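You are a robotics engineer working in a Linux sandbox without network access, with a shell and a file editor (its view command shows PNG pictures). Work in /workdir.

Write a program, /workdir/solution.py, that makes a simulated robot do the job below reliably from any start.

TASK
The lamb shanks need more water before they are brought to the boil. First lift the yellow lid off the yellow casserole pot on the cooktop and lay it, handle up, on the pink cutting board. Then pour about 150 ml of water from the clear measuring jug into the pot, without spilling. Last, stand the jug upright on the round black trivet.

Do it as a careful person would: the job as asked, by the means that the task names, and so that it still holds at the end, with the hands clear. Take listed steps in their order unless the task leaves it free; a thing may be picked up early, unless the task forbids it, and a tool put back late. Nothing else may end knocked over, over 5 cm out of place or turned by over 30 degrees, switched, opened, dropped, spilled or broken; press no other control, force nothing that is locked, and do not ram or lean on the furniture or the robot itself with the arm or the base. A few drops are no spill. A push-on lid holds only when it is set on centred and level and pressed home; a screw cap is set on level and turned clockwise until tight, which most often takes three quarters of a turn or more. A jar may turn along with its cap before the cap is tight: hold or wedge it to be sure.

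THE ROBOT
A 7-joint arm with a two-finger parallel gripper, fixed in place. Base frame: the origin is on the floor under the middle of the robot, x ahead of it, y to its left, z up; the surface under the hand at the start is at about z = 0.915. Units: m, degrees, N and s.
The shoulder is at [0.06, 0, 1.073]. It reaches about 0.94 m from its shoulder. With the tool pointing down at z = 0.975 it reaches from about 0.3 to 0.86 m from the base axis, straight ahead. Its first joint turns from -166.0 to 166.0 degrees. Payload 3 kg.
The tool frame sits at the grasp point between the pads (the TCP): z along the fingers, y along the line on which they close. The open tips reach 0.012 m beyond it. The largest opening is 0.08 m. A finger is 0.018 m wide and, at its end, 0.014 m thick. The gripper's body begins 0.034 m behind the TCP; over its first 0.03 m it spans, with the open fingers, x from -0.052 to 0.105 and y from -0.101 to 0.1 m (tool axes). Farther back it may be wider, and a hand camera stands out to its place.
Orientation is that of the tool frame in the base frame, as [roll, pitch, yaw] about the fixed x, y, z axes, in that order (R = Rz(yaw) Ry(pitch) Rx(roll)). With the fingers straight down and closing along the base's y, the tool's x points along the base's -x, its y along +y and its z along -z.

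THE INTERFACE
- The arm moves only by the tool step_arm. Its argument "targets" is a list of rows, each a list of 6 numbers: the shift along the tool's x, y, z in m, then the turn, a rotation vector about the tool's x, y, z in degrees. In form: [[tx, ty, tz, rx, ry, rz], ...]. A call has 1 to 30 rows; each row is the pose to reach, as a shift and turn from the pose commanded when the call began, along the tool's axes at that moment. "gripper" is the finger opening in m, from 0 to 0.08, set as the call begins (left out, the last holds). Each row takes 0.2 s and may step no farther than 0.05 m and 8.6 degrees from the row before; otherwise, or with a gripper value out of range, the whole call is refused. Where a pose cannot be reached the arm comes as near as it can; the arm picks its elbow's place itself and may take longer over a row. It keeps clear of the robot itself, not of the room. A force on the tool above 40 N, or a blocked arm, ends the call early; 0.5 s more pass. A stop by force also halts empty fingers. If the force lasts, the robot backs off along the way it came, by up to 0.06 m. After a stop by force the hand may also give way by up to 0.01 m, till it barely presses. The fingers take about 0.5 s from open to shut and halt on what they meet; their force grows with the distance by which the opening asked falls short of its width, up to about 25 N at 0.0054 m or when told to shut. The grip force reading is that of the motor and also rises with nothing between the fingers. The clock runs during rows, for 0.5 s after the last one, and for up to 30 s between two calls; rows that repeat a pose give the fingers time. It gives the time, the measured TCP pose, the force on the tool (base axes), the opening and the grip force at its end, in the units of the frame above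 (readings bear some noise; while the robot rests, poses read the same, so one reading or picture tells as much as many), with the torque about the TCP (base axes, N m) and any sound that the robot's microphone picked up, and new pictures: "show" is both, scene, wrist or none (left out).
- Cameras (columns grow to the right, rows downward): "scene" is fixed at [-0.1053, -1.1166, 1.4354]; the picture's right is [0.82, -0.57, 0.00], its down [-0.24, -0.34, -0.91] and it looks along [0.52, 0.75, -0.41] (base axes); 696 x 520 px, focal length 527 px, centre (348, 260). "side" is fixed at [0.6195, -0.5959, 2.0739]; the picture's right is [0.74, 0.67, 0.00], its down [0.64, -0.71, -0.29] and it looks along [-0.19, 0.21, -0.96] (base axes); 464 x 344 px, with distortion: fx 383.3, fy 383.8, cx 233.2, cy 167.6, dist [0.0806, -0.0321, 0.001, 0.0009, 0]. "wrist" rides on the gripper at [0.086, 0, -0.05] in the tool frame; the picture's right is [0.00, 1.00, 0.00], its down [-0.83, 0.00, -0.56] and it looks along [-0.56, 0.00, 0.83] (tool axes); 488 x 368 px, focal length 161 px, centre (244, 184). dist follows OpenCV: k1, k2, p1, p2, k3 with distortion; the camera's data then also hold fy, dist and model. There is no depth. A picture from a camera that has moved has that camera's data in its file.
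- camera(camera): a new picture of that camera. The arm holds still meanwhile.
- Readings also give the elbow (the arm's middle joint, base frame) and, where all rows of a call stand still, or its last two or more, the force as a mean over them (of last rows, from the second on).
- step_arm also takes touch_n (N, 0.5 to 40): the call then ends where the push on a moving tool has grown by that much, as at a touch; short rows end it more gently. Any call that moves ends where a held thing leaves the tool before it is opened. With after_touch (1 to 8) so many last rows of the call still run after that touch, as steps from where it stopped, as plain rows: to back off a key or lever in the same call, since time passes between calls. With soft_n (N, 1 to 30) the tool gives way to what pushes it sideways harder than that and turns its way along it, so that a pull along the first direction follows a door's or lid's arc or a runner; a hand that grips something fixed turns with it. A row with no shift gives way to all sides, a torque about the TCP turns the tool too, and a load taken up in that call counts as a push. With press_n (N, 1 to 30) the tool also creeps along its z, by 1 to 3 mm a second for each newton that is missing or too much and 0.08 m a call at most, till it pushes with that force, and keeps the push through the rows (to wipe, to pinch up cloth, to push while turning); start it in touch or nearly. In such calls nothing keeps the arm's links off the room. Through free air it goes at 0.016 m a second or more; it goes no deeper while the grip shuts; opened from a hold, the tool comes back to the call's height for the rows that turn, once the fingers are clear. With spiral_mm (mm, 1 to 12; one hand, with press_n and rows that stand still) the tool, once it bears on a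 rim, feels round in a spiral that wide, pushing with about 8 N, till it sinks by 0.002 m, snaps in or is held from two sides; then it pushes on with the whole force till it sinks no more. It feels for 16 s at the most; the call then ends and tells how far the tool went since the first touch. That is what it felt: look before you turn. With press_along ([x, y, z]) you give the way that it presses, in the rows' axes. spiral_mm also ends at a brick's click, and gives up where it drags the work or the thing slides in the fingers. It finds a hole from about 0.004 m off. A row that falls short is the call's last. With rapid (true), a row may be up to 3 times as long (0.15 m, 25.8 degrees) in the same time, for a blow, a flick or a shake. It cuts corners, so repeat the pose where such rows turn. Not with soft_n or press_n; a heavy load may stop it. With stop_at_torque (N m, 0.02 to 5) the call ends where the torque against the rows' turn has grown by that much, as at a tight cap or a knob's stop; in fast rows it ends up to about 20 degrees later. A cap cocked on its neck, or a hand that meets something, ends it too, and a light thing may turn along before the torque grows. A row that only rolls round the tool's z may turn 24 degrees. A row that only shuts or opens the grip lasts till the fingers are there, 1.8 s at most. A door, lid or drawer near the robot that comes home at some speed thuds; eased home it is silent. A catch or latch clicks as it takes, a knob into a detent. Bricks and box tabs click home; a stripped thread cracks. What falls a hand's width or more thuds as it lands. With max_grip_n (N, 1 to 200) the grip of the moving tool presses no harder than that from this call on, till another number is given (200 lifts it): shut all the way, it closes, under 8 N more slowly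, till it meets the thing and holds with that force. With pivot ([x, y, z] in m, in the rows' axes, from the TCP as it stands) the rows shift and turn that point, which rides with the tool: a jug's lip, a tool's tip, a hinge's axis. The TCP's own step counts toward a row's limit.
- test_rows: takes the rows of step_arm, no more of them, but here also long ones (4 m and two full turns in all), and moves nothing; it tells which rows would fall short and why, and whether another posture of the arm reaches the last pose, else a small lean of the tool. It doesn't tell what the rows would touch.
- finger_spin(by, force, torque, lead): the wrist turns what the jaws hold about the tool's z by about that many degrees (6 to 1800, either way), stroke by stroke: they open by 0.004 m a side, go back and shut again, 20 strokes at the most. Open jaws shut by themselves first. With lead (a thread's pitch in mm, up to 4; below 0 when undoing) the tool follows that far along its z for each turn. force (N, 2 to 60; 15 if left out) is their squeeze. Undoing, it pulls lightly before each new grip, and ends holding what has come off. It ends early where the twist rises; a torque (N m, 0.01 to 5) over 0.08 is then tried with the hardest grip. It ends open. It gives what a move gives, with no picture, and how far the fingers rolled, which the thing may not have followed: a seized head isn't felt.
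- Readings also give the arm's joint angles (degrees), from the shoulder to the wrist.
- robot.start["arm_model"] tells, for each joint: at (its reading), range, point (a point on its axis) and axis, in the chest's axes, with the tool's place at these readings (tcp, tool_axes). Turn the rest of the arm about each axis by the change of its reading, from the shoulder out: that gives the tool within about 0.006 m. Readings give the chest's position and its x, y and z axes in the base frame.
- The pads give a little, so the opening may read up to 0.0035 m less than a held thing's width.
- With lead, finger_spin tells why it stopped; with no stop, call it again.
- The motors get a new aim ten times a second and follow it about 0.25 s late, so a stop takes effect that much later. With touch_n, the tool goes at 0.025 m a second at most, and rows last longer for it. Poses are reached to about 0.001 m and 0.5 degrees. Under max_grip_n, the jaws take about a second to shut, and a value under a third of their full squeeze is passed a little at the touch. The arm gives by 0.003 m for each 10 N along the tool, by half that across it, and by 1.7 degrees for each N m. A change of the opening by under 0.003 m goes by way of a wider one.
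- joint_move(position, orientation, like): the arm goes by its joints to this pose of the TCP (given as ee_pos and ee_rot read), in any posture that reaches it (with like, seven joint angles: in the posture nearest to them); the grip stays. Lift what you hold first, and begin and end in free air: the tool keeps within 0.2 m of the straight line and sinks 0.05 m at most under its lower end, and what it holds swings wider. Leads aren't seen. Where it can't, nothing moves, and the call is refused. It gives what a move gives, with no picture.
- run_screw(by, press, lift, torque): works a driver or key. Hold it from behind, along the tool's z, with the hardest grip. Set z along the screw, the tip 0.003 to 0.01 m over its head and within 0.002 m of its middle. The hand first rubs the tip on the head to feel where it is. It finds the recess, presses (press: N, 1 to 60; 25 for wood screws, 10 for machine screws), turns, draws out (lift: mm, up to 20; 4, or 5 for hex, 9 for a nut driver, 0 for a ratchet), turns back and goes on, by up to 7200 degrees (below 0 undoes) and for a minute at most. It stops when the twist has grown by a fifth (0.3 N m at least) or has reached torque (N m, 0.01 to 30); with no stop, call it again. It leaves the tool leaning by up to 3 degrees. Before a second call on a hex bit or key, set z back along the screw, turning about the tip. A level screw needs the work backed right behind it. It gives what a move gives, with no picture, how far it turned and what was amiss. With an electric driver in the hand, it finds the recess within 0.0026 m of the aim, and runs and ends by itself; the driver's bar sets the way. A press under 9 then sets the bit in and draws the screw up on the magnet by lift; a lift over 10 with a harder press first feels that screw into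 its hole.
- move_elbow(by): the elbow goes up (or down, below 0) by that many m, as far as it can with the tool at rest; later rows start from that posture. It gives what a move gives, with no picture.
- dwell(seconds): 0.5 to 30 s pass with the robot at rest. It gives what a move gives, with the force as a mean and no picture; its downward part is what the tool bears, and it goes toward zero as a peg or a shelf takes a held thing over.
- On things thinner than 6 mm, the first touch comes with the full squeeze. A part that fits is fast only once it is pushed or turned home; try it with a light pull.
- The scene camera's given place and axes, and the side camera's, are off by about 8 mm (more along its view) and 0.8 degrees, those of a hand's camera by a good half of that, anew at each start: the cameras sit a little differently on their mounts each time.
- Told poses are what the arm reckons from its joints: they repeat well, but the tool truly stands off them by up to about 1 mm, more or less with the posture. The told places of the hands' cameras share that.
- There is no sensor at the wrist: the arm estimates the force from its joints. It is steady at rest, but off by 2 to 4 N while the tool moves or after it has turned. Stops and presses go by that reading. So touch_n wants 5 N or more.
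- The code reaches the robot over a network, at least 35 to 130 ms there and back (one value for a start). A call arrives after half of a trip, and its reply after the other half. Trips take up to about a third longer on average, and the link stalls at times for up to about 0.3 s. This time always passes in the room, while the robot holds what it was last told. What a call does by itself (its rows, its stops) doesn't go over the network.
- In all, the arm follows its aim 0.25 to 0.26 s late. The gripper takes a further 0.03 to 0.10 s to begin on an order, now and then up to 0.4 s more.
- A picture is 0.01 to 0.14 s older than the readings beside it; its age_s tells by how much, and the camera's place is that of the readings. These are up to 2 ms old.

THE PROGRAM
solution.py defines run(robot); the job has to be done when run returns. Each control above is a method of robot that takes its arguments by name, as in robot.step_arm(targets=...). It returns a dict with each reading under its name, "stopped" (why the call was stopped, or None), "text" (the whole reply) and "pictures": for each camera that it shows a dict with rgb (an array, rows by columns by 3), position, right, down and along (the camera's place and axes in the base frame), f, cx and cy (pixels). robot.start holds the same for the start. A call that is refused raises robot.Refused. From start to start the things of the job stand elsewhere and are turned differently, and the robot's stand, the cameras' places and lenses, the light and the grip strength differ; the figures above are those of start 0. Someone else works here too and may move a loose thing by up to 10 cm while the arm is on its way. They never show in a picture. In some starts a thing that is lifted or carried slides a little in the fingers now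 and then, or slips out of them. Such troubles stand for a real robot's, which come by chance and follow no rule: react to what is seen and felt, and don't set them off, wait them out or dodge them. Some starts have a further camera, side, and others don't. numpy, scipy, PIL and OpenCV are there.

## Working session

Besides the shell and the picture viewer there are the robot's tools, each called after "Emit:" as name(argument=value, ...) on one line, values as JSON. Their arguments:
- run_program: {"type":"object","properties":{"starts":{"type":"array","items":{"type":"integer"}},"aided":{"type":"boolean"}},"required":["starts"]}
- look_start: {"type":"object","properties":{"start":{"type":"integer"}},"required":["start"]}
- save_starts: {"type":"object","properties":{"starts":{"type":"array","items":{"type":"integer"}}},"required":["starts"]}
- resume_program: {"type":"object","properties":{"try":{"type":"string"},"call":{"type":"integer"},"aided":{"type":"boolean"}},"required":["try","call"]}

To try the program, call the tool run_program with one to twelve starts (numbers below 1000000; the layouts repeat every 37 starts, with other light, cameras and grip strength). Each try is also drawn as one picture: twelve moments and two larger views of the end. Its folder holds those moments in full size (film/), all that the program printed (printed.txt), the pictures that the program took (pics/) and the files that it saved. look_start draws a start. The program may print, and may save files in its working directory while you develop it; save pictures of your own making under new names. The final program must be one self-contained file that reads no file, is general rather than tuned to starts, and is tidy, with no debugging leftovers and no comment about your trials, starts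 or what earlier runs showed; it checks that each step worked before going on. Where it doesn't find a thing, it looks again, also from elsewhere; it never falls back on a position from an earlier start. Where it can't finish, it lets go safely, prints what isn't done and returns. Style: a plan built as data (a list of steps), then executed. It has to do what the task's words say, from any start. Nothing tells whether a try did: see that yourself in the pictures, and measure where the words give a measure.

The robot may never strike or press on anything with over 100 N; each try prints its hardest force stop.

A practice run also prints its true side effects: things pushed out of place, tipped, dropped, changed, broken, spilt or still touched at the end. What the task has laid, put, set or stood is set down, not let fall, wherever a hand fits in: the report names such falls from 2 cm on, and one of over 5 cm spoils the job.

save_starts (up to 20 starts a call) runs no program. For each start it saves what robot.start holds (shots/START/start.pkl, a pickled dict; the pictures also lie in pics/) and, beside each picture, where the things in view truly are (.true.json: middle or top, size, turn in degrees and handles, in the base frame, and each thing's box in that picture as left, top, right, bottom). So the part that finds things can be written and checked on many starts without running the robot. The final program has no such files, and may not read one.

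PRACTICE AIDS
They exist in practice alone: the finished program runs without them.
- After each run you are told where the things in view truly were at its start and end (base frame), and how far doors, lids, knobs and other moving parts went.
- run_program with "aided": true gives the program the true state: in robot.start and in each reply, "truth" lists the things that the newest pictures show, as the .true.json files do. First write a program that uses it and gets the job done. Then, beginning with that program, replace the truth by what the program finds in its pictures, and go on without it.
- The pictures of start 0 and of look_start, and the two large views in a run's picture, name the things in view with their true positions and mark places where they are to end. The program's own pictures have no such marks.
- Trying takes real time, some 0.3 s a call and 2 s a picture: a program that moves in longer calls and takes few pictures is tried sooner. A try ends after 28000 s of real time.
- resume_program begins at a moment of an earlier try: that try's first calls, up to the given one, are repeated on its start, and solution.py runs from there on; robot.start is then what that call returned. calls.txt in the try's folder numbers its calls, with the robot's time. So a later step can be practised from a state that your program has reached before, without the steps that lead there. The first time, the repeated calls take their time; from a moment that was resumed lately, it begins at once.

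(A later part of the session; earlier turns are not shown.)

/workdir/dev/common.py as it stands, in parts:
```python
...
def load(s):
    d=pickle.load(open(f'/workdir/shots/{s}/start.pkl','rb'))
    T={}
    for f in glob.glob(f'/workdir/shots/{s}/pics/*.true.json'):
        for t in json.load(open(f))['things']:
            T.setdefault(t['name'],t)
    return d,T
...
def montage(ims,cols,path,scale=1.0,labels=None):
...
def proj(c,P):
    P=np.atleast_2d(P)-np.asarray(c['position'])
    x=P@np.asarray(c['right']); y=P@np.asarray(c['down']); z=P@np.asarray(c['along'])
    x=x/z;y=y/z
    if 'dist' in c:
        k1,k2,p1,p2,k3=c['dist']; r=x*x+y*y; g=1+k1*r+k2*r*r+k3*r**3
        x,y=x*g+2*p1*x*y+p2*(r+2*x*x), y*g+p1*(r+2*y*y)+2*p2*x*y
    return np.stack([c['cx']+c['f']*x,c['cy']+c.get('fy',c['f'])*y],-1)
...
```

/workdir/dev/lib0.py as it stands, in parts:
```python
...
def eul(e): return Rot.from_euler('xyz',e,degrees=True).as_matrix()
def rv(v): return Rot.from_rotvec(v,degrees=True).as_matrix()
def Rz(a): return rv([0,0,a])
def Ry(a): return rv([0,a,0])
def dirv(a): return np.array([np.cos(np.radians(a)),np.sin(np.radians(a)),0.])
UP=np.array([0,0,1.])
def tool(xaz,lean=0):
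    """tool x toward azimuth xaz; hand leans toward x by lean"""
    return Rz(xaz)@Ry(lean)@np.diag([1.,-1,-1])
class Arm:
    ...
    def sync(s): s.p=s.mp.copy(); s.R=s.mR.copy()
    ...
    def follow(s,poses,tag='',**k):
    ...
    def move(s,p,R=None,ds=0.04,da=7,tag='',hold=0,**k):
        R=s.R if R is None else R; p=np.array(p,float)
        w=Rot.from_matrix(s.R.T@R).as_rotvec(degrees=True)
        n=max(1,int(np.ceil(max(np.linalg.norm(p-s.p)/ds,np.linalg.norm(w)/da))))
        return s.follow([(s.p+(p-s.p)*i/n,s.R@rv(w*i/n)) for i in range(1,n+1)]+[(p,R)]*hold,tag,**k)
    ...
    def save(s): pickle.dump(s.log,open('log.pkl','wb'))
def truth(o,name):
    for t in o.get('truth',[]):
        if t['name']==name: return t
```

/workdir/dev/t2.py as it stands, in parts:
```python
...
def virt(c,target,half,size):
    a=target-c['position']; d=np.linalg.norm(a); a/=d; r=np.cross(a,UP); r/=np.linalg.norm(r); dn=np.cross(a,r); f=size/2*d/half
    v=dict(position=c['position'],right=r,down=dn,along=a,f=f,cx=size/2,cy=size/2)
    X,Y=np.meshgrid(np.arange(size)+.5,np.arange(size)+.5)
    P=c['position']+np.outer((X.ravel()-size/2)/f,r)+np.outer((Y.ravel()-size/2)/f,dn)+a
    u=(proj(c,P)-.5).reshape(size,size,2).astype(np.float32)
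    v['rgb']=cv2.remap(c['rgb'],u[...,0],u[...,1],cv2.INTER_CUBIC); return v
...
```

```bash
cd /workdir
cat > dev/aided1.py <<'E'
SH=np.array([0.06,0,1.073])
def wrap(a,lo=-180): return (a-lo)%360+lo
def azim(v): return np.degrees(np.arctan2(v[1],v[0]))
def posture(p,R):
    v=R.T@(SH-p)+[0,0,0.207]
    return np.hypot(np.hypot(v[0],v[1])-0.088,v[2]), wrap(azim(v),-135)
def split(R):
    z=-R[:,2]; ax=np.cross(UP,z); n=np.linalg.norm(ax)
    sw=ax/max(n,1e-9)*np.degrees(np.arctan2(n,z[2]))
    return sw, azim((rv(-sw)@R)[:,0])
def arc(p0,R0,p1,R1,ds=0.04,da=7.5):
    def par(p,R):
        a=azim(p-SH); sw,y=split(R)
        return np.r_[np.hypot(*(p-SH)[:2]),a,p[2],Rz(-a)@sw,wrap(y-a-180,-135)]
    def pose(x): return np.r_[(SH+x[0]*dirv(x[1]))[:2],x[2]], Rz(x[1])@rv(x[3:6])@tool(x[6]+180)
    x0,x1=par(p0,R0),par(np.array(p1),R1)
    P=[pose(x0+(x1-x0)*t) for t in np.linspace(0,1,11)]
    n=max(max(np.linalg.norm(b[0]-a[0])/ds,np.degrees(Rot.from_matrix(a[1].T@b[1]).magnitude())/da) for a,b in zip(P,P[1:]))
    n=int(n*10)+1
    return [pose(x0+(x1-x0)*(i+1)/n) for i in range(n)]
def strain(p,R):
    d,t=posture(p,R)
    return max(0,d-0.68)*30+max(0,d-0.712)*1000+max(0,abs(t-45)-125)*.03+max(0,abs(t-45)-152)
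def run(robot):
    a=Arm(robot); K={}
    def upd(o=None):
        o=o or a.o
        for t in o.get('truth',[]):
            if t['name'] in ('casserole lid','casserole pot','measuring jug','pink cutting board','trivet'): K[t['name'].split()[-1]]=dict(t,c=np.array(t.get('centre',t.get('top'))))
    def go(p,R,tag='',ds=.04,da=7.5,**k):
        o=a.follow(arc(a.p,a.R,p,R,ds,da),tag,**k); upd(); return o
    def chk(o):
        if o['stopped'] or any(k.startswith('out of') for k in o): raise RuntimeError(o['text'][-300:])
    def lid():
        upd(); h=np.array(K['lid']['handles'][0]); ra=azim(h-SH)
        for d in (-35,35): go(h-0.07*dirv(ra+d)+0.1*UP,tool(ra+d+180,15),'lidview',show='wrist',gripper=0.08)
        h=np.array(K['lid']['handles'][0]); b=K['board']; C=[]
        for flip in (0,180):
            for lean in range(-10,41,5):
                R=tool(K['lid']['yaw']+flip,-lean); c0=strain(h+0.06*UP,R)+abs(lean)*.02
                for y in range(0,360,10):
                    if abs(wrap(2*(y-b['yaw'])))<60: continue
                    for off in (0,.015):
                        p=np.r_[b['c'][:2],0.997]-off*dirv(azim(b['c']-SH))
                        C.append((c0+strain(p+0.04*UP,tool(y,-lean))+off*30+abs(posture(h,R)[1]-posture(p,tool(y,-lean))[1])*.002,flip,lean,y,off))
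        c,flip,lean,y,off=min(C); print('LIDPLAN',min(C))
        R=tool(K['lid']['yaw']+flip,-lean)
        chk(go(h-0.07*R[:,2],R,'lidpre',show='wrist')); h=np.array(K['lid']['handles'][0]); R=tool(K['lid']['yaw']+flip,-lean)
        chk(a.move(h-0.04*R[:,2],R,gripper=0.06)); chk(a.move(h,R,ds=.01,tag='liddown'))
        a.move(h,gripper=0,hold=2,tag='lidgrip',show='wrist')
        chk(a.move(np.r_[h[:2],max(1.135,h[2]+.04)],ds=.008,hold=1,tag='lidlift',show='both')); upd()
        b=K['board']; p=np.r_[b['c'][:2],0.997]-off*dirv(azim(b['c']-SH)); R=tool(y,-lean)
        q=np.r_[p[:2],1.135]
        while posture(q,R)[0]>0.71: q-=0.003*dirv(azim(q-SH))
        chk(go(q,R,'lidover',ds=.025,da=6,show='both'))
        b=K['board']; p=np.r_[b['c'][:2],0.997]-off*dirv(azim(b['c']-SH))
        chk(a.move(p+.025*UP,ds=.02,tag='lidlow',show='both'))
        a.move(p-.006*UP,ds=.004,touch_n=14,tag='lidset')
        a.move(a.p,gripper=0.06,hold=1)
        a.move(a.p-0.06*a.R[:,2])
        ra=azim(p-SH); q=p+0.17*UP-0.05*dirv(ra)
        while posture(q,tool(ra+180,20))[0]>0.69: q-=0.003*dirv(ra)
        go(q,tool(ra+180,20),'lidcheck',show='both',gripper=0.08)
    tip=np.array([0.071,0,0.145]); S={}
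    def jc(): j=K['jug']; return np.r_[(j['c']-.0155*dirv(j['yaw']))[:2],j['foot_top_z'][0]]
    def jug():
        upd(); c=jc(); ra=azim(c-SH)
        chk(go(c+0.26*UP,tool(ra+180),'jugview',show='both',gripper=0.08)); c=jc()
        chk(go(c+0.22*UP+0.07*dirv(ra+110),tool(ra+110),'jugview',show='wrist')); c=jc()
        chk(go(c+0.22*UP+0.07*dirv(ra+270),tool(ra+270),'jugview',show='wrist')); c=jc()
        C=[]
        for side in (1,-1):
            g=180-32*side; gR=rv(4*dirv(g+90))@tool(g+90*side); gp=0.0572*dirv(g)+0.1235*UP
            Rj=Rz(K['jug']['yaw']+180); C.append((strain(c+Rj@gp,Rj@gR)+side*.01,side,gp,gR))
        _,side,gp,gR=min(C); print('SIDE',side)
        def up(c,az): return np.array(c)+Rz(az)@gp,Rz(az)@gR
        p,R=up(c,K['jug']['yaw']+180)
        chk(go(p-0.07*R[:,2],R,'jugpre',show='wrist')); c=jc(); p,R=up(c,K['jug']['yaw']+180)
        chk(a.move(p-0.045*R[:,2],R,gripper=0.028)); chk(a.move(p,ds=.01))
        a.move(p,gripper=0,hold=2,tag='juggrip',show='wrist')
        chk(a.move(p+0.035*UP,ds=.008,hold=1,tag='juglift',show='both'))
        if 'poured' not in S:
            P=K['pot']['c']; ra=azim(P-SH); az=ra+wrap(K['pot']['yaw']-ra,0)%180+180
            def at(t,back=0):
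                Rj=Rz(az)@Ry(t); pj=np.r_[P[:2],1.05+0.145*np.cos(np.radians(t+8))]-back*dirv(ra)-Rj@tip
                return pj+Rj@gp,Rj@gR
            back=0
            while max(posture(*at(t,back))[0] for t in (50,72))>0.708: back+=.005
            print('BACK',back)
            q=np.r_[P[:2],0.95]-0.26*dirv(ra)
            chk(go(*up(q,az),'stage',ds=.03,da=6,show='both'))
            chk(go(*at(50,.24),'pretilt',ds=.02,da=4,show='wrist'))
            chk(a.move(*at(50,back),ds=.02,tag='over',show='both'))
            def tilt(t0,t1,step,hold=0,**k): return a.follow([at(t,back) for t in np.linspace(t0,t1,int(abs(t1-t0)/step)+2)[1:]]+[at(t1,back)]*hold,**k)
            chk(tilt(50,58,2)); chk(tilt(58,70,.5,15,tag='top',show='wrist')); chk(tilt(70,50,2,tag='after',show='wrist')); S['poured']=1
            chk(a.move(*at(50,.24),ds=.02))
            chk(go(*up(q,az),'stage2',ds=.02,da=4,show='both'))
        upd(); T=np.r_[K['trivet']['c'][:2],.933]; ra=azim(T-SH)
        _,az,off=min((strain(*up(T-off*dirv(ra)+.02*UP,az))+off*40+abs(posture(*up(T,az))[1]-posture(a.p,a.R)[1])*.002,az,off) for az in range(0,360,10) for off in (0,.01,.02,.03,.04))
        print('TRIV',az,off)
        chk(go(*up(T-(off+.08)*dirv(ra)+.04*UP,az),'trivpre',ds=.03,da=6,show='both')); T=np.r_[K['trivet']['c'][:2],.933]
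        chk(go(*up(T-off*dirv(ra)+.015*UP,az),'trivover',ds=.02,show='both'))
        a.move(a.p-.022*UP,ds=.003,touch_n=7,tag='jugset')
        a.move(a.p,gripper=0.03,hold=1)
        q=a.p+.04*UP; R=rv(-8*dirv(ra+90))@a.R
        chk(a.move(q,R,ds=.01,tag='jugoff'))
        go(T+.2*UP-0.17*dirv(ra),tool(ra+180,15),'final',show='both',gripper=.08)
    try:
        upd(); ra=azim(K['lid']['c']-SH)
        for d,r,tw in ((0,.5,0),(-22,.58,25),(-45,.42,-25),(-65,.5,10)):
            go(SH+r*dirv(ra+d)+.19*UP,tool(ra+d+180+tw),'survey',show='wrist')
        for f in (lid,jug):
            for k in range(3):
                try: f(); break
                except RuntimeError as e:
                    print('FAIL',f.__name__,e); a.sync()
                    a.move(a.p,hold=3,show='both',tag='fail')
                    if a.o['width']>0.001 and a.o['finger_force']>5: return
                    a.move(a.p,gripper=.04); a.move(a.p-.06*a.R[:,2]); a.sync(); upd()
    finally:
        a.save(); print(' '*2500)
E
cat dev/lib0.py dev/aided1.py > solution.py; cd dev; python3 -c "
exec(open('../solution.py').read())
for r in ('004','005'):
  L=pickle.load(open('../runs/%s_start0/log.pkl'%r,'rb'))
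  print([(round(posture(np.array(o['ee_pos']),eul(o['ee_rot']))[0],3).item(),round(-posture(np.array(o['ee_pos']),eul(o['ee_rot']))[1]),o['joint angles'][3],o['joint angles'][6]) for t,o in L[::3]])
"
```

```text
[(0.556, -23, 105.8, -22.2), (0.647, -76, 79.0, -75.2), (0.598, -76, 94.8, -75.5), (0.689, -81, 60.6, -81.7), (0.641, -81, 80.8, -82.0), (0.638, -11, 82.0, -10.8), (0.441, -8, 131.7, -2.6), (0.442, -98, 131.3, -88.3), (0.507, -151, 117.3, -160.3), (0.398, -160, 139.5, -142.8), (0.375, -160, 144.0, -142.9), (0.383, -160, 142.5, -142.8)]
[(0.383, -160, 142.5, -142.8), (0.493, 51, 117.6, 18.5), (0.601, 52, 90.2, 23.7), (0.589, 50, 92.9, 18.1), (0.579, 47, 95.2, 13.1), (0.575, 46, 96.0, 11.0), (0.628, 56, 83.5, 35.6), (0.719, -11, 25.6, -10.6), (0.72, -11, 26.1, -10.7), (0.556, 8, 105.7, 7.8)]
```

Emit:
run_program(starts=[1,2,14,16], aided=true)

```text
start 1: the program ran to its end; ended at 114 s after 44 calls; force stops 0; side effects: none; picture: runs/007_start1/film.png
truly, at the start (base frame, m): casserole lid middle [0.728, -0.159, 1.06], turned -119.0 degrees; pink cutting board middle [0.615, -0.509, 0.922], turned -108.0 degrees; measuring jug middle [0.38, -0.464, 0.987], turned -94.0 degrees; casserole pot middle [0.721, -0.116, 0.97], turned -105.0 degrees; trivet top [0.332, -0.836, 0.933], turned -177.0 degrees
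truly, at the end (base frame, m): casserole lid middle [0.616, -0.508, 0.966], turned -160.0 degrees; pink cutting board middle [0.615, -0.509, 0.922], turned -108.0 degrees; measuring jug middle [0.318, -0.784, 1.005], turned 91.0 degrees; casserole pot middle [0.721, -0.116, 0.97], turned -105.0 degrees; trivet top [0.332, -0.836, 0.933], turned -177.0 degrees; trivet middle [0.332, -0.836, 0.924], turned -177.0 degrees; mushroom gills middle [0.588, -0.797, 0.958], turned -70.0 degrees; mushroom gills middle [0.584, -0.81, 0.958], turned -70.0 degrees; mushroom gills middle [0.605, -0.788, 0.958], turned -70.0 degrees; mushroom gills middle [0.59, -0.83, 0.958], turned -70.0 degrees; mushroom stem middle [0.615, -0.815, 0.969], turned -70.0 degrees; mushroom gills middle [0.624, -0.784, 0.958], turned -70.0 degrees; mushroom gills middle [0.6, -0.844, 0.958], turned -70.0 degrees; portobello mushroom middle [0.615, -0.815, 0.951], turned -70.0 degrees; mushroom gills middle [0.635, -0.791, 0.958], turned -70.0 degrees; mushroom gills middle [0.613, -0.846, 0.958], turned -70.0 degrees
truly, parts that move: top kitchen unit drawer slides from 0 (shut) to 635 (open) mm: 0 at the start, 0 to 0 on the way, 0 at the end; front right burner knob turns from 0 (shut) to 190 (open) degrees: 0 at the start, 0 to 0 on the way, 0 at the end; back right burner knob turns from 0 (shut) to 190 (open) degrees: 0 at the start, 0 to 0 on the way, 0 at the end; oven dial turns from 0 (shut) to 240 (open) degrees: 0 at the start, 0 to 0 on the way, 0 at the end; back left burner knob turns from 0 (shut) to 190 (open) degrees: 0 at the start, 0 to 0 on the way, 0 at the end

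start 2: the program ran to its end; ended at 37 s after 16 calls; force stops 1, the hardest at 40 N; side effects: casserole lid is still touched; picture: runs/007_start2/film.png
truly, at the start (base frame, m): casserole lid middle [0.778, 0.341, 1.06], turned -119.0 degrees; pink cutting board middle [0.891, -0.011, 0.922], turned 9.0 degrees; measuring jug middle [0.37, 0.095, 0.987], turned -90.0 degrees; casserole pot middle [0.771, 0.384, 0.97], turned -105.0 degrees; trivet top [0.369, -0.133, 0.933], turned -5.0 degrees; mushroom gills middle [0.638, -0.297, 0.958], turned -70.0 degrees; mushroom gills middle [0.634, -0.31, 0.958], turned -70.0 degrees; mushroom gills middle [0.655, -0.288, 0.958], turned -70.0 degrees; mushroom stem middle [0.665, -0.315, 0.969], turned -70.0 degrees; mushroom gills middle [0.64, -0.33, 0.958], turned -70.0 degrees; mushroom gills middle [0.674, -0.284, 0.958], turned -70.0 degrees; trivet middle [0.369, -0.133, 0.924], turned -5.0 degrees; mushroom gills middle [0.65, -0.344, 0.958], turned -70.0 degrees; mushroom gills middle [0.685, -0.291, 0.958], turned -70.0 degrees; portobello mushroom middle [0.665, -0.315, 0.951], turned -70.0 degrees; mushroom gills middle [0.663, -0.346, 0.958], turned -70.0 degrees
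truly, at the end (base frame, m): casserole lid middle [0.892, -0.013, 1.006], turned 149.0 degrees; pink cutting board middle [0.891, -0.011, 0.922], turned 9.0 degrees; measuring jug middle [0.37, 0.095, 0.987], turned -90.0 degrees; casserole pot middle [0.771, 0.384, 0.97], turned -105.0 degrees; trivet top [0.369, -0.133, 0.933], turned -5.0 degrees; red wine bottle middle [0.965, -0.22, 1.063], turned -90.0 degrees; lid middle [0.965, -0.22, 1.202], turned -90.0 degrees; olive oil bottle middle [0.97, -0.33, 1.059], turned -90.0 degrees; mushroom gills middle [0.685, -0.291, 0.958], turned -70.0 degrees; lid middle [0.97, -0.33, 1.196], turned -90.0 degrees; mushroom gills middle [0.694, -0.311, 0.958], turned -70.0 degrees; lamb shank middle [0.794, 0.341, 0.952], turned 76.0 degrees; mushroom gills middle [0.695, -0.327, 0.958], turned -70.0 degrees; mushroom stem middle [0.665, -0.315, 0.969], turned -70.0 degrees; portobello mushroom middle [0.665, -0.315, 0.951], turned -70.0 degrees; top kitchen unit drawer middle [0.588, -0.056, 0.79], slid to 0.0 (shut 0.0, open 0.635)
truly, parts that move: top kitchen unit drawer slides from 0 (shut) to 635 (open) mm: 0 at the start, 0 to 0 on the way, 0 at the end

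start 14: the program ran to its end; ended at 66 s after 27 calls; force stops 0; side effects: casserole lid is still touched; casserole lid was dropped, not set down; casserole lid was let fall 12 cm into its place; picture: runs/007_start14/film.png
truly, at the start (base frame, m): casserole lid middle [0.209, 0.728, 1.06], turned -29.0 degrees; pink cutting board middle [0.539, 0.722, 0.922], turned -115.0 degrees; measuring jug middle [0.373, 0.461, 0.987], turned -174.0 degrees; casserole pot middle [0.166, 0.721, 0.97], turned -15.0 degrees; trivet top [0.744, 0.388, 0.933], turned 81.0 degrees
truly, at the end (base frame, m): casserole lid middle [0.486, 0.758, 1.041], turned -169.0 degrees; pink cutting board middle [0.539, 0.722, 0.922], turned -115.0 degrees; measuring jug middle [0.373, 0.461, 0.987], turned -174.0 degrees; casserole pot middle [0.166, 0.721, 0.97], turned -15.0 degrees; trivet top [0.744, 0.388, 0.933], turned 81.0 degrees; red wine bottle middle [0.77, 0.915, 1.063], turned 0.0 degrees; lid middle [0.77, 0.915, 1.202], turned 0.0 degrees; onion wedge middle [0.12, 0.715, 0.981], turned -58.0 degrees; top kitchen unit drawer middle [0.606, 0.538, 0.79], slid to 0.0 (shut 0.0, open 0.635); mushroom gills middle [0.834, 0.624, 0.958], turned 20.0 degrees; mushroom gills middle [0.841, 0.635, 0.958], turned 20.0 degrees; mushroom gills middle [0.838, 0.605, 0.958], turned 20.0 degrees; mushroom gills middle [0.861, 0.644, 0.958], turned 20.0 degrees; lamb shank middle [0.089, 0.739, 0.956], turned -108.0 degrees; mushroom gills middle [0.847, 0.588, 0.958], turned 20.0 degrees; mushroom stem middle [0.865, 0.615, 0.969], turned 20.0 degrees
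truly, parts that move: back right burner knob turns from 0 (shut) to 190 (open) degrees: 0 at the start, 0 to 0 on the way, 0 at the end; top kitchen unit drawer slides from 0 (shut) to 635 (open) mm: 0 at the start, 0 to 0 on the way, 0 at the end

start 16: the program ran to its end; ended at 122 s after 45 calls; force stops 0; side effects: none; picture: runs/007_start16/film.png
truly, at the start (base frame, m): casserole lid middle [0.678, -0.159, 1.06], turned -119.0 degrees; pink cutting board middle [0.769, -0.554, 0.922], turned 170.0 degrees; measuring jug middle [0.363, -0.33, 0.987], turned -112.0 degrees; casserole pot middle [0.671, -0.117, 0.97], turned -105.0 degrees; trivet top [0.318, -0.794, 0.933], turned 154.0 degrees
truly, at the end (base frame, m): casserole lid middle [0.769, -0.553, 0.966], turned -50.0 degrees; pink cutting board middle [0.769, -0.554, 0.922], turned 170.0 degrees; measuring jug middle [0.319, -0.779, 1.005], turned 88.0 degrees; casserole pot middle [0.671, -0.117, 0.97], turned -105.0 degrees; trivet top [0.318, -0.794, 0.933], turned 154.0 degrees; trivet middle [0.318, -0.794, 0.924], turned 154.0 degrees; mushroom gills middle [0.538, -0.797, 0.958], turned -70.0 degrees; mushroom gills middle [0.534, -0.81, 0.958], turned -70.0 degrees; mushroom gills middle [0.555, -0.788, 0.958], turned -70.0 degrees; mushroom gills middle [0.54, -0.831, 0.958], turned -70.0 degrees; mushroom gills middle [0.574, -0.784, 0.958], turned -70.0 degrees; mushroom stem middle [0.565, -0.815, 0.969], turned -70.0 degrees; mushroom gills middle [0.55, -0.844, 0.958], turned -70.0 degrees; portobello mushroom middle [0.565, -0.815, 0.951], turned -70.0 degrees; mushroom gills middle [0.585, -0.791, 0.958], turned -70.0 degrees; mushroom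 gills middle [0.563, -0.846, 0.958], turned -70.0 degrees
truly, parts that move: front right burner knob turns from 0 (shut) to 190 (open) degrees: 0 at the start, 0 to 0 on the way, 0 at the end; back right burner knob turns from 0 (shut) to 190 (open) degrees: 0 at the start, 0 to 0 on the way, 0 at the end; top kitchen unit drawer slides from 0 (shut) to 635 (open) mm: 0 at the start, 0 to 0 on the way, 0 at the end; oven dial turns from 0 (shut) to 240 (open) degrees: 0 at the start, 0 to 0 on the way, 0 at the end
```

```bash
cd /workdir
cat > dev/hand.py <<'E'
import sys
from common import *
from lib0 import *
np.set_printoptions(precision=0,suppress=True,linewidth=200)
for r in sys.argv[1:]:
    L=pickle.load(open(f'/workdir/runs/{r}/log.pkl','rb')); print(r); prev={}
    for i,(t,o) in enumerate(L):
        if 'ee_pos' not in o: continue
        p=np.array(o['ee_pos']);R=eul(o['ee_rot'])
        held=('casserole lid' if o['width']>.012 else 'measuring jug') if o['finger_force']>5 else None
        for n in ('casserole lid','casserole pot','measuring jug','pink cutting board','trivet'):
            x=truth(o,n)
            if not x: continue
            c=np.array(x.get('top',x.get('centre')))[:2]
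            if n in prev and n!=held and np.linalg.norm(c-prev[n])>.012: print('  MOVED',i,t,o['clock'],n,1000*(c-prev[n]))
            prev[n]=c
        if held and truth(o,held):
            x=truth(o,held)
            print(' ',i,t,o['clock'],'lean %.0f'%np.degrees(np.arccos(-R[2,2])),'h',1000*R.T@(x['handles'][0]-p),'c',1000*R.T@(x['centre']-p),'tilt',x['tilt'],'w',o['width'],o['finger_force'],'Fz',o['wrist_force'][2],(o['stopped'] or '')[:90])
E
cd dev; grep -hE 'PLAN|BACK|TRIV|SIDE' ../runs/007*/printed.txt | tr '\n' ' '; python3 hand.py 007_start2 007_start14 007_start16
```

```text
LIDPLAN (np.float64(0.12307985840106495), 0, -5, 200, 0) SIDE -1 BACK 0 TRIV 270 0.04 LIDPLAN (np.float64(2.1957483825965385), 180, 40, 30, 0) LIDPLAN (np.float64(8.15256704158909), 180, 40, 30, 0) LIDPLAN (np.float64(1.7083301188509095), 0, 40, 310, 0) SIDE -1 BACK 0 TRIV 270 0 LIDPLAN (np.float64(22.44717184601818), 180, 25, 330, 0) 007_start2
  12 lidgrip 27.1 lean 25 h [-1.  2.  0.] c [-12.  -2.  29.] tilt 8 w 0.0229 27.5 Fz 0.7 
  13 lidlift 29.1 lean 25 h [-1.  1.  2.] c [-15.   1.  31.] tilt 0 w 0.022 28.2 Fz -16.3 
  14 lidover 33.6 lean 25 h [-2.  2.  7.] c [-15.   2.  35.] tilt 0 w 0.0218 27.7 Fz -14.8 
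  15 lidlow 35.4 lean 25 h [-9.  2.  8.] c [-13.  -1.  39.] tilt 19 w 0.0226 27.8 Fz -9.7 stopped in row 6: the force on the tool passed its limit at 40 N (the readings are from af
  16 fail 36.8 lean 25 h [-9.  2.  8.] c [-13.  -1.  39.] tilt 19 w 0.0225 27.9 Fz -7.7 
007_start14
  11 lidgrip 27.9 lean 40 h [0. 0. 1.] c [-18.  -4.  26.] tilt 8 w 0.023 29.3 Fz 0.4 
  12 lidlift 29.9 lean 40 h [-1. -0.  1.] c [-20.   0.  26.] tilt 1 w 0.0221 29.1 Fz -16.9 
  13 lidover 34.7 lean 26 h [-1.  0.  9.] c [ 6.  0. 39.] tilt 14 w 0.0221 28.8 Fz -16.3 
  14 lidover 39.4 lean 35 h [-4. -1. 13.] c [-19.   0.  41.] tilt 18 w 0.0216 29.3 Fz -18.7 
  MOVED 15 lidover 40.5 casserole lid [-16.  14.]
  15 lidover 40.5 lean 37 h [-268.  258.  -79.] c [-204.  270.  -32.] tilt 0 w 0.0 22.4 Fz -3.5 stopped in row 3: the held thing left the tool; the commanded pose is now the measured one
  16 fail 41.9 lean 37 h [-268.  257.  -79.] c [-204.  269.  -33.] tilt 0 w 0.0 22.1 Fz -1.3 
  25 lidgrip 60.5 lean 40 h [-0. -0.  2.] c [-20.  -0.  25.] tilt 0 w 0.0221 29.2 Fz 0.5 
  26 lidlift 64.4 lean 40 h [-1.  0.  1.] c [-20.  -0.  26.] tilt 0 w 0.0221 28.8 Fz -18.2 
  27 fail 65.8 lean 40 h [0. 0. 2.] c [-20.   0.  27.] tilt 0 w 0.0221 29.1 Fz -17.2 
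007_start16
  10 lidgrip 24.4 lean 40 h [-0. -0.  1.] c [-22.   3.  23.] tilt 8 w 0.0228 33.7 Fz 1.3 
  11 lidlift 27.2 lean 40 h [-1. -0.  2.] c [-23.   0.  25.] tilt 3 w 0.0219 34.4 Fz -18.5 
  12 lidover 31.6 lean 40 h [-1. -0.  3.] c [-22.  -0.  26.] tilt 2 w 0.0219 34.1 Fz -18.5 
  13 lidlow 33.7 lean 40 h [-1. -1.  3.] c [-22.  -1.  25.] tilt 2 w 0.0219 34.0 Fz -18.2 
  14 lidset 36.3 lean 40 h [-1. -1.  3.] c [-21.  -1.  26.] tilt 0 w 0.0219 34.2 Fz -11.1 stopped in row 8: the force on the tool changed by as much as was asked; the commanded pos
  26 juggrip 62.8 lean 4 h [ 52. -26.  44.] c [ 8. 40. 56.] tilt 1 w 0.003 33.9 Fz 3.4 
  27 juglift 64.6 lean 4 h [ 52. -26.  44.] c [ 8. 41. 56.] tilt 0 w 0.003 33.8 Fz -2.2 
  28 stage 69.5 lean 1 h [ 52. -26.  44.] c [ 8. 40. 56.] tilt 3 w 0.003 34.5 Fz -2.9 
  29 stage 72.5 lean 4 h [ 53. -26.  44.] c [ 8. 40. 56.] tilt 0 w 0.003 34.0 Fz -3.5 
  30 pretilt 75.7 lean 47 h [ 52. -27.  45.] c [ 9. 40. 56.] tilt 50 w 0.003 34.2 Fz -3.7 
  31 over 78.9 lean 47 h [ 53. -26.  45.] c [ 8. 40. 56.] tilt 50 w 0.003 33.7 Fz -3.2 
  32  80.5 lean 55 h [ 53. -26.  44.] c [ 9. 40. 56.] tilt 58 w 0.003 33.6 Fz -3.0 
  33 top 85.2 lean 64 h [ 53. -25.  45.] c [ 9. 41. 56.] tilt 67 w 0.0027 33.8 Fz -2.7 
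  34 top 89.8 lean 67 h [ 53. -26.  45.] c [ 8. 40. 56.] tilt 70 w 0.0027 34.4 Fz -2.1 
  35 after 92.6 lean 47 h [ 53. -26.  45.] c [ 8. 40. 56.] tilt 50 w 0.0027 34.1 Fz -1.8 
  36  95.8 lean 47 h [ 53. -26.  45.] c [ 8. 40. 56.] tilt 50 w 0.0027 34.4 Fz -2.2 
  37 stage2 99.0 lean 3 h [ 53. -26.  44.] c [ 8. 40. 56.] tilt 0 w 0.0027 34.3 Fz -1.1 
  38 trivpre 103.6 lean 3 h [ 52. -26.  44.] c [ 7. 40. 56.] tilt 6 w 0.0027 34.0 Fz -1.6 
  39 trivpre 108.2 lean 3 h [ 53. -25.  43.] c [ 8. 40. 56.] tilt 5 w 0.0027 34.1 Fz -0.6 
  40 trivpre 112.4 lean 4 h [ 53. -26.  44.] c [ 9. 40. 56.] tilt 0 w 0.0027 33.9 Fz 0.8 
  41 trivover 114.1 lean 4 h [ 54. -26.  45.] c [ 9. 40. 56.] tilt 0 w 0.0027 33.9 Fz 1.4 
  42 jugset 116.2 lean 4 h [ 54. -25.  44.] c [ 9. 40. 56.] tilt 0 w 0.0027 33.6 Fz -2.2 stopped in row 7: the force on the tool changed by as much as was asked; the commanded pos
```

```bash
cd /workdir
cat dev/lib0.py > solution.py && cat >> solution.py <<'E'
def run(robot):
    a=Arm(robot)
    try:
        h=np.array([0.643,-0.415,0.997])
        for lean in (0,30):
            a.move(h+.03*UP,tool(-135,lean),gripper=.045)
            for d in (0,4,8,11,14,17,20,23):
                o=a.move(h-d*.001*UP,gripper=.045,ds=.004); f=o['wrist_force'][2]; z=o['ee_pos'][2]
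                o=a.move(a.p,gripper=0,hold=2)
                print('D',lean,d,z,f,o['width'],o['wrist_force'][2])
                a.move(a.p,gripper=.045)
                if f>8: break
    finally: a.save(); print(' '*2500)
E
cd dev; cat > t4.py <<'E'
from t2 import *
from lib0 import Rz
ims=[]
for i in (1,2,3,13,14,15):
    if i<10: c=np.array([.678,-.159,1.06]); R=rv(8*dirv(-63+90))@Rz(-119)
    else: c=np.array([.643,-.415,.966]); R=Rz(-135)
    v=virt(V[i],c,0.2,520); im=v['rgb'].copy()
    t=np.radians(np.arange(0,360,6)); n=3
    O=np.c_[.142*np.sign(np.cos(t))*abs(np.cos(t))**(2/n),.104*np.sign(np.sin(t))*abs(np.sin(t))**(2/n),0*t-.033]
    H=np.array([[s*x,0,z] for x,z in ((0,.031),(.02,.0305),(.04,.029),(.055,.026),(.065,.018),(.068,.008),(.068,0)) for s in (1,-1)])
    for P,col in ((O,(255,0,0)),(H,(0,255,0))):
        for u in proj(v,P@R.T+c): cv2.circle(im,tuple(np.round(u-.5).astype(int)),1,col,-1)
    ims.append(im)
montage(ims,3,'/tmp/m.png')
E
python3 t4.py
```

```text
(no output)
```

View /tmp/m.png

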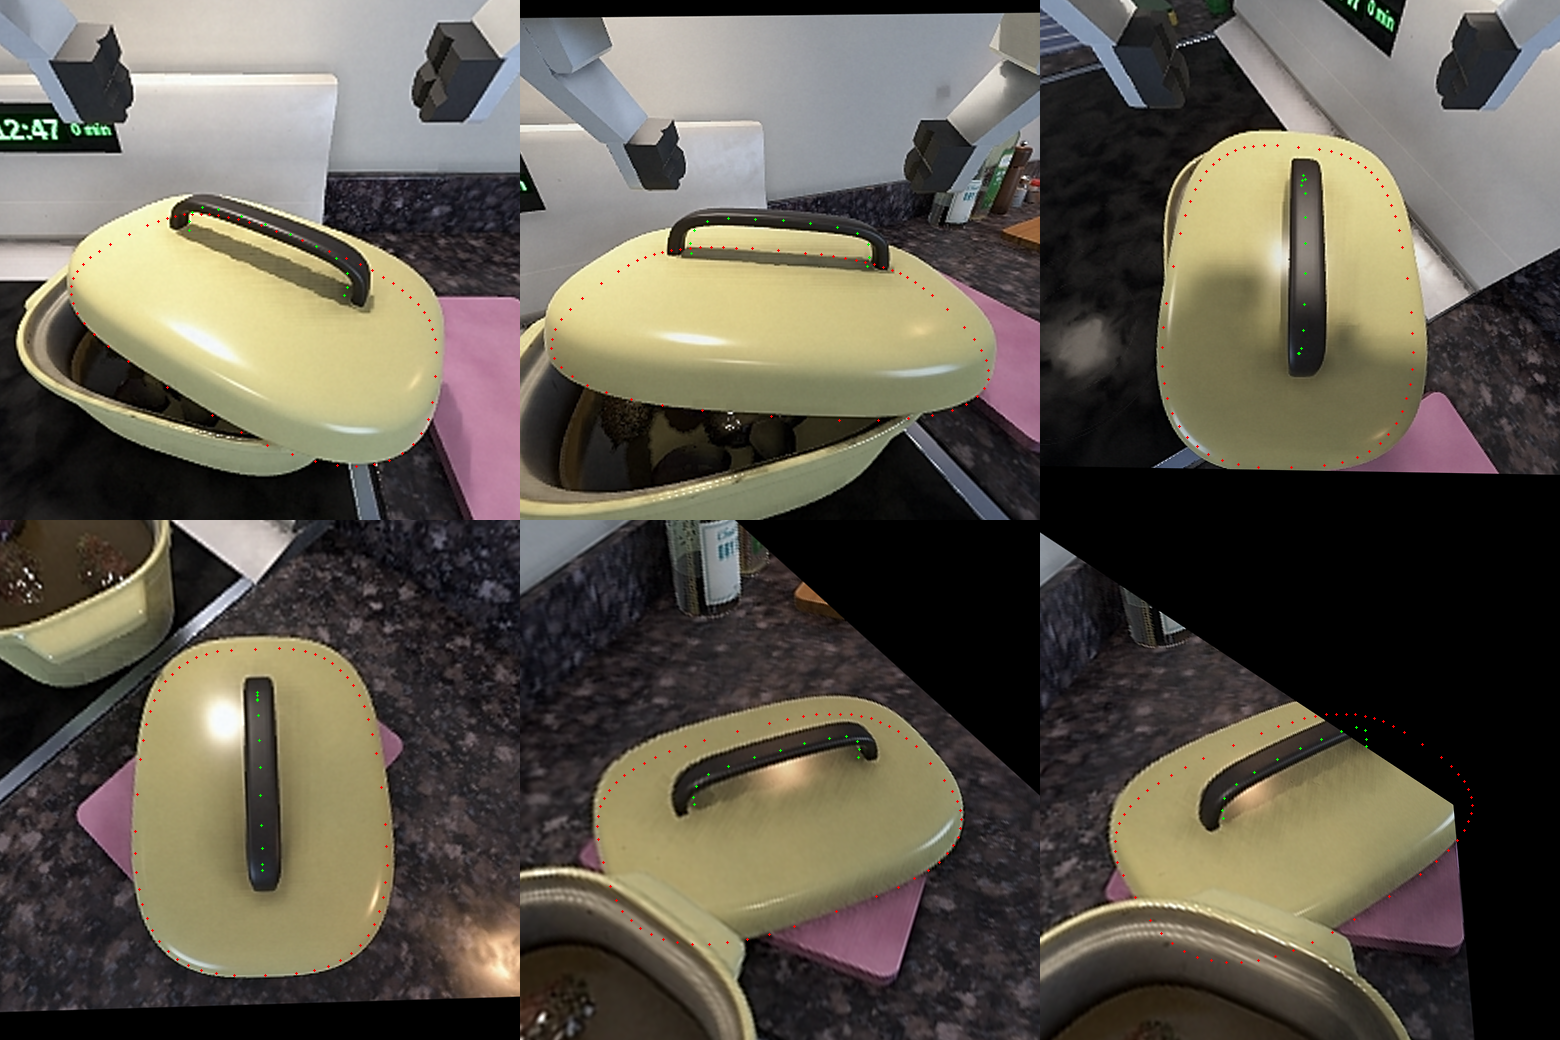

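Emit:
resume_program(try="004_start0", call=12)

```text
start 0: the program ran to its end; ended at 84 s after 47 calls; force stops 3, the hardest at 40 N; side effects: casserole lid is still touched; picture: runs/008_start0/film.png
truly, at the start (base frame, m): casserole lid middle [0.678, -0.159, 1.06], turned -119.0 degrees; pink cutting board middle [0.642, -0.396, 0.922], turned 0.0 degrees; measuring jug middle [0.311, -0.357, 0.987], turned -138.0 degrees; casserole pot middle [0.671, -0.116, 0.97], turned -105.0 degrees; trivet top [0.296, -0.785, 0.933], turned 113.0 degrees; onion wedge middle [0.599, -0.116, 0.969], turned 44.0 degrees; onion wedge middle [0.612, -0.065, 0.97], turned 72.0 degrees; lamb shank middle [0.626, -0.142, 0.952], turned -101.0 degrees; lamb shank middle [0.689, -0.039, 0.956], turned 162.0 degrees
truly, at the end (base frame, m): casserole lid middle [0.64, -0.414, 0.966], turned -135.0 degrees; pink cutting board middle [0.642, -0.396, 0.922], turned 0.0 degrees; measuring jug middle [0.311, -0.357, 0.987], turned -138.0 degrees; casserole pot middle [0.671, -0.116, 0.97], turned -105.0 degrees; trivet top [0.296, -0.785, 0.933], turned 113.0 degrees; top kitchen unit drawer middle [0.488, -0.556, 0.79], slid to 0.0 (shut 0.0, open 0.635); onion wedge middle [0.665, -0.07, 0.981], turned -148.0 degrees; mushroom gills middle [0.574, -0.784, 0.958], turned -70.0 degrees; lamb shank middle [0.689, -0.039, 0.956], turned 162.0 degrees; red wine bottle middle [0.865, -0.72, 1.063], turned -90.0 degrees; mushroom gills middle [0.555, -0.788, 0.958], turned -70.0 degrees; mushroom gills middle [0.585, -0.791, 0.958], turned -70.0 degrees; mushroom gills middle [0.538, -0.797, 0.958], turned -70.0 degrees; mushroom gills middle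 [0.594, -0.811, 0.958], turned -70.0 degrees; second kitchen unit drawer middle [0.488, -0.556, 0.643], slid to 0.0 (shut 0.0, open 0.635); mushroom stem middle [0.565, -0.815, 0.969], turned -70.0 degrees
truly, parts that move: back right burner knob turns from 0 (shut) to 190 (open) degrees: 0 at the start, 0 to 0 on the way, 0 at the end; top kitchen unit drawer slides from 0 (shut) to 635 (open) mm: 0 at the start, 0 to 0 on the way, 0 at the end; second kitchen unit drawer slides from 0 (shut) to 635 (open) mm: 0 at the start, 0 to 0 on the way, 0 at the end
```

```bash
cd /workdir && grep '^D' $(ls -d runs/* | tail -1)/printed.txt
```

```text
D 0 0 0.9973 0.1 0.0218 1.3
D 0 4 0.9934 0.8 0.022 0.9
D 0 8 0.9896 1.5 0.022 1.9
D 0 11 0.9864 0.3 0.0052 -3.3
D 0 14 0.9833 0.3 0.0022 -3.2
D 0 17 0.9804 -0.4 0.0 -0.2
D 0 20 0.9799 3.2 0.0 4.0
D 0 23 0.9799 8.5 0.0158 1.0
D 30 0 0.997 2.5 0.022 3.5
D 30 4 0.993 2.3 0.022 2.7
D 30 8 0.9886 2.1 0.022 2.1
D 30 11 0.9854 0.4 0.0218 0.6
D 30 14 0.9828 0.6 0.0068 0.5
D 30 17 0.9828 6.4 0.0068 1.6
D 30 20 0.9828 10.5 0.0108 1.6
```

```bash
cd /workdir
cat dev/lib0.py > solution.py && cat >> solution.py <<'E'
def run(robot):
    a=Arm(robot)
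    try:
        for lean,d,off in ((0,6,0),(0,14,0),(0,14,.003),(20,13.5,0),(30,13,0),(30,6,0)):
            o=a.move(a.p+.025*UP,gripper=.045,show='wrist'); l=truth(o,'casserole lid'); y=l['yaw']; h=np.array(l['handles'][0])+off*dirv(y)
            a.move(h+.015*UP,tool(y,-lean))
            a.move(h-d*.001*UP,gripper=.036,ds=.005)
            a.move(a.p,gripper=0,hold=2,show='wrist',tag='grip %s %s'%(lean,d)); p=a.p.copy()
            a.move(p+.04*UP,ds=.008,show='wrist',tag='lift')
            a.move(p+[-.1,-.08,.04],tool(y-25,-lean),ds=.03,da=7,show='wrist',tag='out')
            a.move(p+[0,0,.04],tool(y,-lean),ds=.03,da=7,show='wrist',tag='back')
            a.move(p,ds=.008,show='wrist',tag='down')
            a.move(p,gripper=.045)
    finally: a.save(); print(' '*2500)
E
```

```text
(no output)
```

Emit:
resume_program(try="004_start0", call=12, aided=true)

```text
start 0: the program ran to its end; ended at 111 s after 54 calls; force stops 0; side effects: none; picture: runs/009_start0/film.png
truly, at the start (base frame, m): casserole lid middle [0.678, -0.159, 1.06], turned -119.0 degrees; pink cutting board middle [0.642, -0.396, 0.922], turned 0.0 degrees; measuring jug middle [0.311, -0.357, 0.987], turned -138.0 degrees; casserole pot middle [0.671, -0.116, 0.97], turned -105.0 degrees; trivet top [0.296, -0.785, 0.933], turned 113.0 degrees; onion wedge middle [0.599, -0.116, 0.969], turned 44.0 degrees; onion wedge middle [0.612, -0.065, 0.97], turned 72.0 degrees; lamb shank middle [0.626, -0.142, 0.952], turned -101.0 degrees; lamb shank middle [0.689, -0.039, 0.956], turned 162.0 degrees
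truly, at the end (base frame, m): casserole lid middle [0.646, -0.42, 0.966], turned -136.0 degrees; pink cutting board middle [0.642, -0.396, 0.922], turned 0.0 degrees; measuring jug middle [0.311, -0.357, 0.987], turned -138.0 degrees; casserole pot middle [0.671, -0.116, 0.97], turned -105.0 degrees; trivet top [0.296, -0.785, 0.933], turned 113.0 degrees; lamb shank middle [0.694, -0.159, 0.952], turned 76.0 degrees; top kitchen unit drawer middle [0.488, -0.556, 0.79], slid to 0.0 (shut 0.0, open 0.635); lamb shank middle [0.626, -0.142, 0.952], turned -101.0 degrees; onion wedge middle [0.599, -0.116, 0.969], turned 44.0 degrees; onion wedge middle [0.665, -0.07, 0.981], turned -148.0 degrees; onion wedge middle [0.612, -0.065, 0.97], turned 71.0 degrees; mushroom gills middle [0.574, -0.784, 0.958], turned -70.0 degrees; red wine bottle middle [0.865, -0.72, 1.063], turned -90.0 degrees; mushroom gills middle [0.555, -0.788, 0.958], turned -70.0 degrees; mushroom gills middle [0.585, -0.791, 0.958], turned -70.0 degrees; lamb shank middle [0.689, -0.039, 0.956], turned 162.0 degrees
truly, parts that move: top kitchen unit drawer slides from 0 (shut) to 635 (open) mm: 0 at the start, 0 to 0 on the way, 0 at the end
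```

```bash
cd /workdir/dev && python3 hand.py $(ls ../runs | tail -1)
```

```text
009_start0
  4 grip 0 6 31.8 lean 0 h [ 1.  1. -5.] c [ 1.  1. 26.] tilt 0 w 0.022 24.9 Fz 1.7 
  5 lift 33.3 lean 0 h [ 1.  0. -5.] c [ 1.  0. 27.] tilt 0 w 0.022 23.9 Fz -15.9 
  6 out 34.9 lean 0 h [ 1.  0. -6.] c [ 0. -0. 26.] tilt 0 w 0.022 25.2 Fz -14.5 
  7 back 36.5 lean 0 h [ 1. -1. -6.] c [ 1. -0. 26.] tilt 0 w 0.022 25.1 Fz -14.3 
  8 down 38.0 lean 0 h [ 1.  0. -5.] c [ 1.  0. 26.] tilt 0 w 0.022 25.0 Fz -12.4 
  13 grip 0 14 44.4 lean 0 h [270. 282. -14.] c [190. 277.  -6.] tilt 0 w 0.0012 25.0 Fz -4.8 
  14 lift 46.7 lean 0 h [271. 282.  29.] c [191. 277.  37.] tilt 0 w 0.0012 25.2 Fz -15.3 
  MOVED 15 out 48.3 casserole lid [-101.  -80.]
  15 out 48.3 lean 0 h [243. 181.  29.] c [169. 210.  37.] tilt 0 w 0.0012 25.0 Fz -15.1 
  MOVED 16 back 49.9 casserole lid [101.  80.]
  16 back 49.9 lean 0 h [271. 282.  28.] c [191. 277.  36.] tilt 0 w 0.0012 25.2 Fz -16.0 
  17 down 51.4 lean 0 h [272. 280. -12.] c [192. 276.  -4.] tilt 0 w 0.0012 24.8 Fz -15.7 
  22 grip 0 14 59.1 lean 0 h [273. 278. -13.] c [193. 274.  -5.] tilt 0 w 0.0016 25.7 Fz -3.7 
  23 lift 61.4 lean 0 h [274. 277.  29.] c [194. 273.  37.] tilt 0 w 0.0014 24.6 Fz -14.7 
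  MOVED 24 out 63.0 casserole lid [-99. -81.]
  24 out 63.0 lean 0 h [244. 179.  30.] c [170. 209.  38.] tilt 0 w 0.0014 24.9 Fz -14.9 
  MOVED 25 back 64.6 casserole lid [99. 80.]
  25 back 64.6 lean 0 h [273. 278.  29.] c [193. 274.  37.] tilt 0 w 0.0014 25.1 Fz -15.2 
  26 down 66.2 lean 0 h [274. 276. -12.] c [195. 273.  -4.] tilt 0 w 0.0014 25.0 Fz -14.2 
  31 grip 20 13.5 74.4 lean 20 h [266. 275.  82.] c [188. 272.  62.] tilt 0 w 0.0052 25.1 Fz -5.7 
  32 lift 76.2 lean 20 h [252. 276. 122.] c [174. 273. 102.] tilt 0 w 0.0052 25.0 Fz -16.0 
  MOVED 33 out 77.7 casserole lid [-100.  -80.]
  33 out 77.7 lean 20 h [222. 178. 112.] c [150. 209.  94.] tilt 0 w 0.0052 24.8 Fz -15.1 
  MOVED 34 back 79.5 casserole lid [100.  79.]
  34 back 79.5 lean 20 h [252. 275. 124.] c [174. 272. 104.] tilt 0 w 0.0052 25.1 Fz -16.9 
  35 down 81.2 lean 20 h [264. 278.  86.] c [186. 274.  66.] tilt 0 w 0.0052 24.6 Fz -15.2 
  40 grip 30 13 87.9 lean 30 h [  6.  -0. -11.] c [-9. -0. 16.] tilt 0 w 0.0218 24.3 Fz 0.3 
  41 lift 90.5 lean 30 h [  6.   0. -11.] c [-9. -1. 17.] tilt 2 w 0.0218 25.0 Fz -16.0 
  42 out 92.0 lean 30 h [  6.  -0. -11.] c [-8. -1. 18.] tilt 4 w 0.0218 24.6 Fz -16.2 
  43 back 93.7 lean 30 h [  6.   0. -11.] c [-8. -1. 18.] tilt 5 w 0.0218 25.5 Fz -16.5 
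  44 down 95.5 lean 30 h [  5.   0. -11.] c [-9. -1. 16.] tilt 1 w 0.0218 25.1 Fz -10.9 
  49 grip 30 6 102.1 lean 30 h [ 2.  0. -5.] c [-13.   0.  22.] tilt 0 w 0.022 25.3 Fz -0.4 
  50 lift 104.4 lean 30 h [ 3.  0. -5.] c [-13.   0.  22.] tilt 0 w 0.022 25.2 Fz -15.5 
  51 out 106.0 lean 30 h [ 4. -1. -6.] c [-13.   0.  22.] tilt 0 w 0.022 25.5 Fz -15.9 
  52 back 107.6 lean 30 h [ 2.  0. -5.] c [-14.   0.  23.] tilt 0 w 0.022 25.1 Fz -15.3 
  53 down 109.1 lean 30 h [ 3.  0. -5.] c [-13.   0.  22.] tilt 0 w 0.022 25.1 Fz -16.3 
```

```bash
cd /workdir/dev && python3 - <<'E'
s=open('hand.py').read()
s=s.replace("held=('casserole lid' if o['width']>.012 else 'measuring jug') if","l=truth(o,'casserole lid'); held=('casserole lid' if l and np.linalg.norm(l['handles'][0]-p)<.12 else 'measuring jug') if")
open('hand.py','w').write(s)
E
python3 hand.py $(ls ../runs | tail -1) | sed -n 7,21p
```

```text
  13 grip 0 14 44.4 lean 0 h [ -1.  -1. -16.] c [-1. -1. 15.] tilt 0 w 0.0012 25.0 Fz -4.8 
  14 lift 46.7 lean 0 h [ -1.  -1. -16.] c [-1. -1. 16.] tilt 0 w 0.0012 25.2 Fz -15.3 
  15 out 48.3 lean 0 h [ -1.   0. -16.] c [-1.  0. 15.] tilt 0 w 0.0012 25.0 Fz -15.1 
  16 back 49.9 lean 0 h [ -1.  -0. -16.] c [-1. -0. 15.] tilt 0 w 0.0012 25.2 Fz -16.0 
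  17 down 51.4 lean 0 h [ -1.   0. -16.] c [-1. -1. 16.] tilt 0 w 0.0012 24.8 Fz -15.7 
  22 grip 0 14 59.1 lean 0 h [ -3.  -0. -16.] c [-3. -0. 15.] tilt 0 w 0.0016 25.7 Fz -3.7 
  23 lift 61.4 lean 0 h [ -3.  -0. -16.] c [-3. -0. 16.] tilt 0 w 0.0014 24.6 Fz -14.7 
  24 out 63.0 lean 0 h [ -4.  -0. -16.] c [-4. -0. 16.] tilt 0 w 0.0014 24.9 Fz -14.9 
  25 back 64.6 lean 0 h [ -3.  -0. -16.] c [-3. -0. 16.] tilt 0 w 0.0014 25.1 Fz -15.2 
  26 down 66.2 lean 0 h [ -3.  -0. -16.] c [-3. -0. 15.] tilt 0 w 0.0014 25.0 Fz -14.2 
  31 grip 20 13.5 74.4 lean 20 h [  4.  -0. -14.] c [-6. -0. 15.] tilt 0 w 0.0052 25.1 Fz -5.7 
  32 lift 76.2 lean 20 h [  5.   0. -14.] c [-6.  0. 16.] tilt 0 w 0.0052 25.0 Fz -16.0 
  33 out 77.7 lean 20 h [  4.   0. -14.] c [-5.  0. 16.] tilt 0 w 0.0052 24.8 Fz -15.1 
  34 back 79.5 lean 20 h [  5.  -0. -14.] c [-6. -0. 16.] tilt 1 w 0.0052 25.1 Fz -16.9 
  35 down 81.2 lean 20 h [  4.  -0. -14.] c [-5. -0. 16.] tilt 1 w 0.0052 24.6 Fz -15.2 
```

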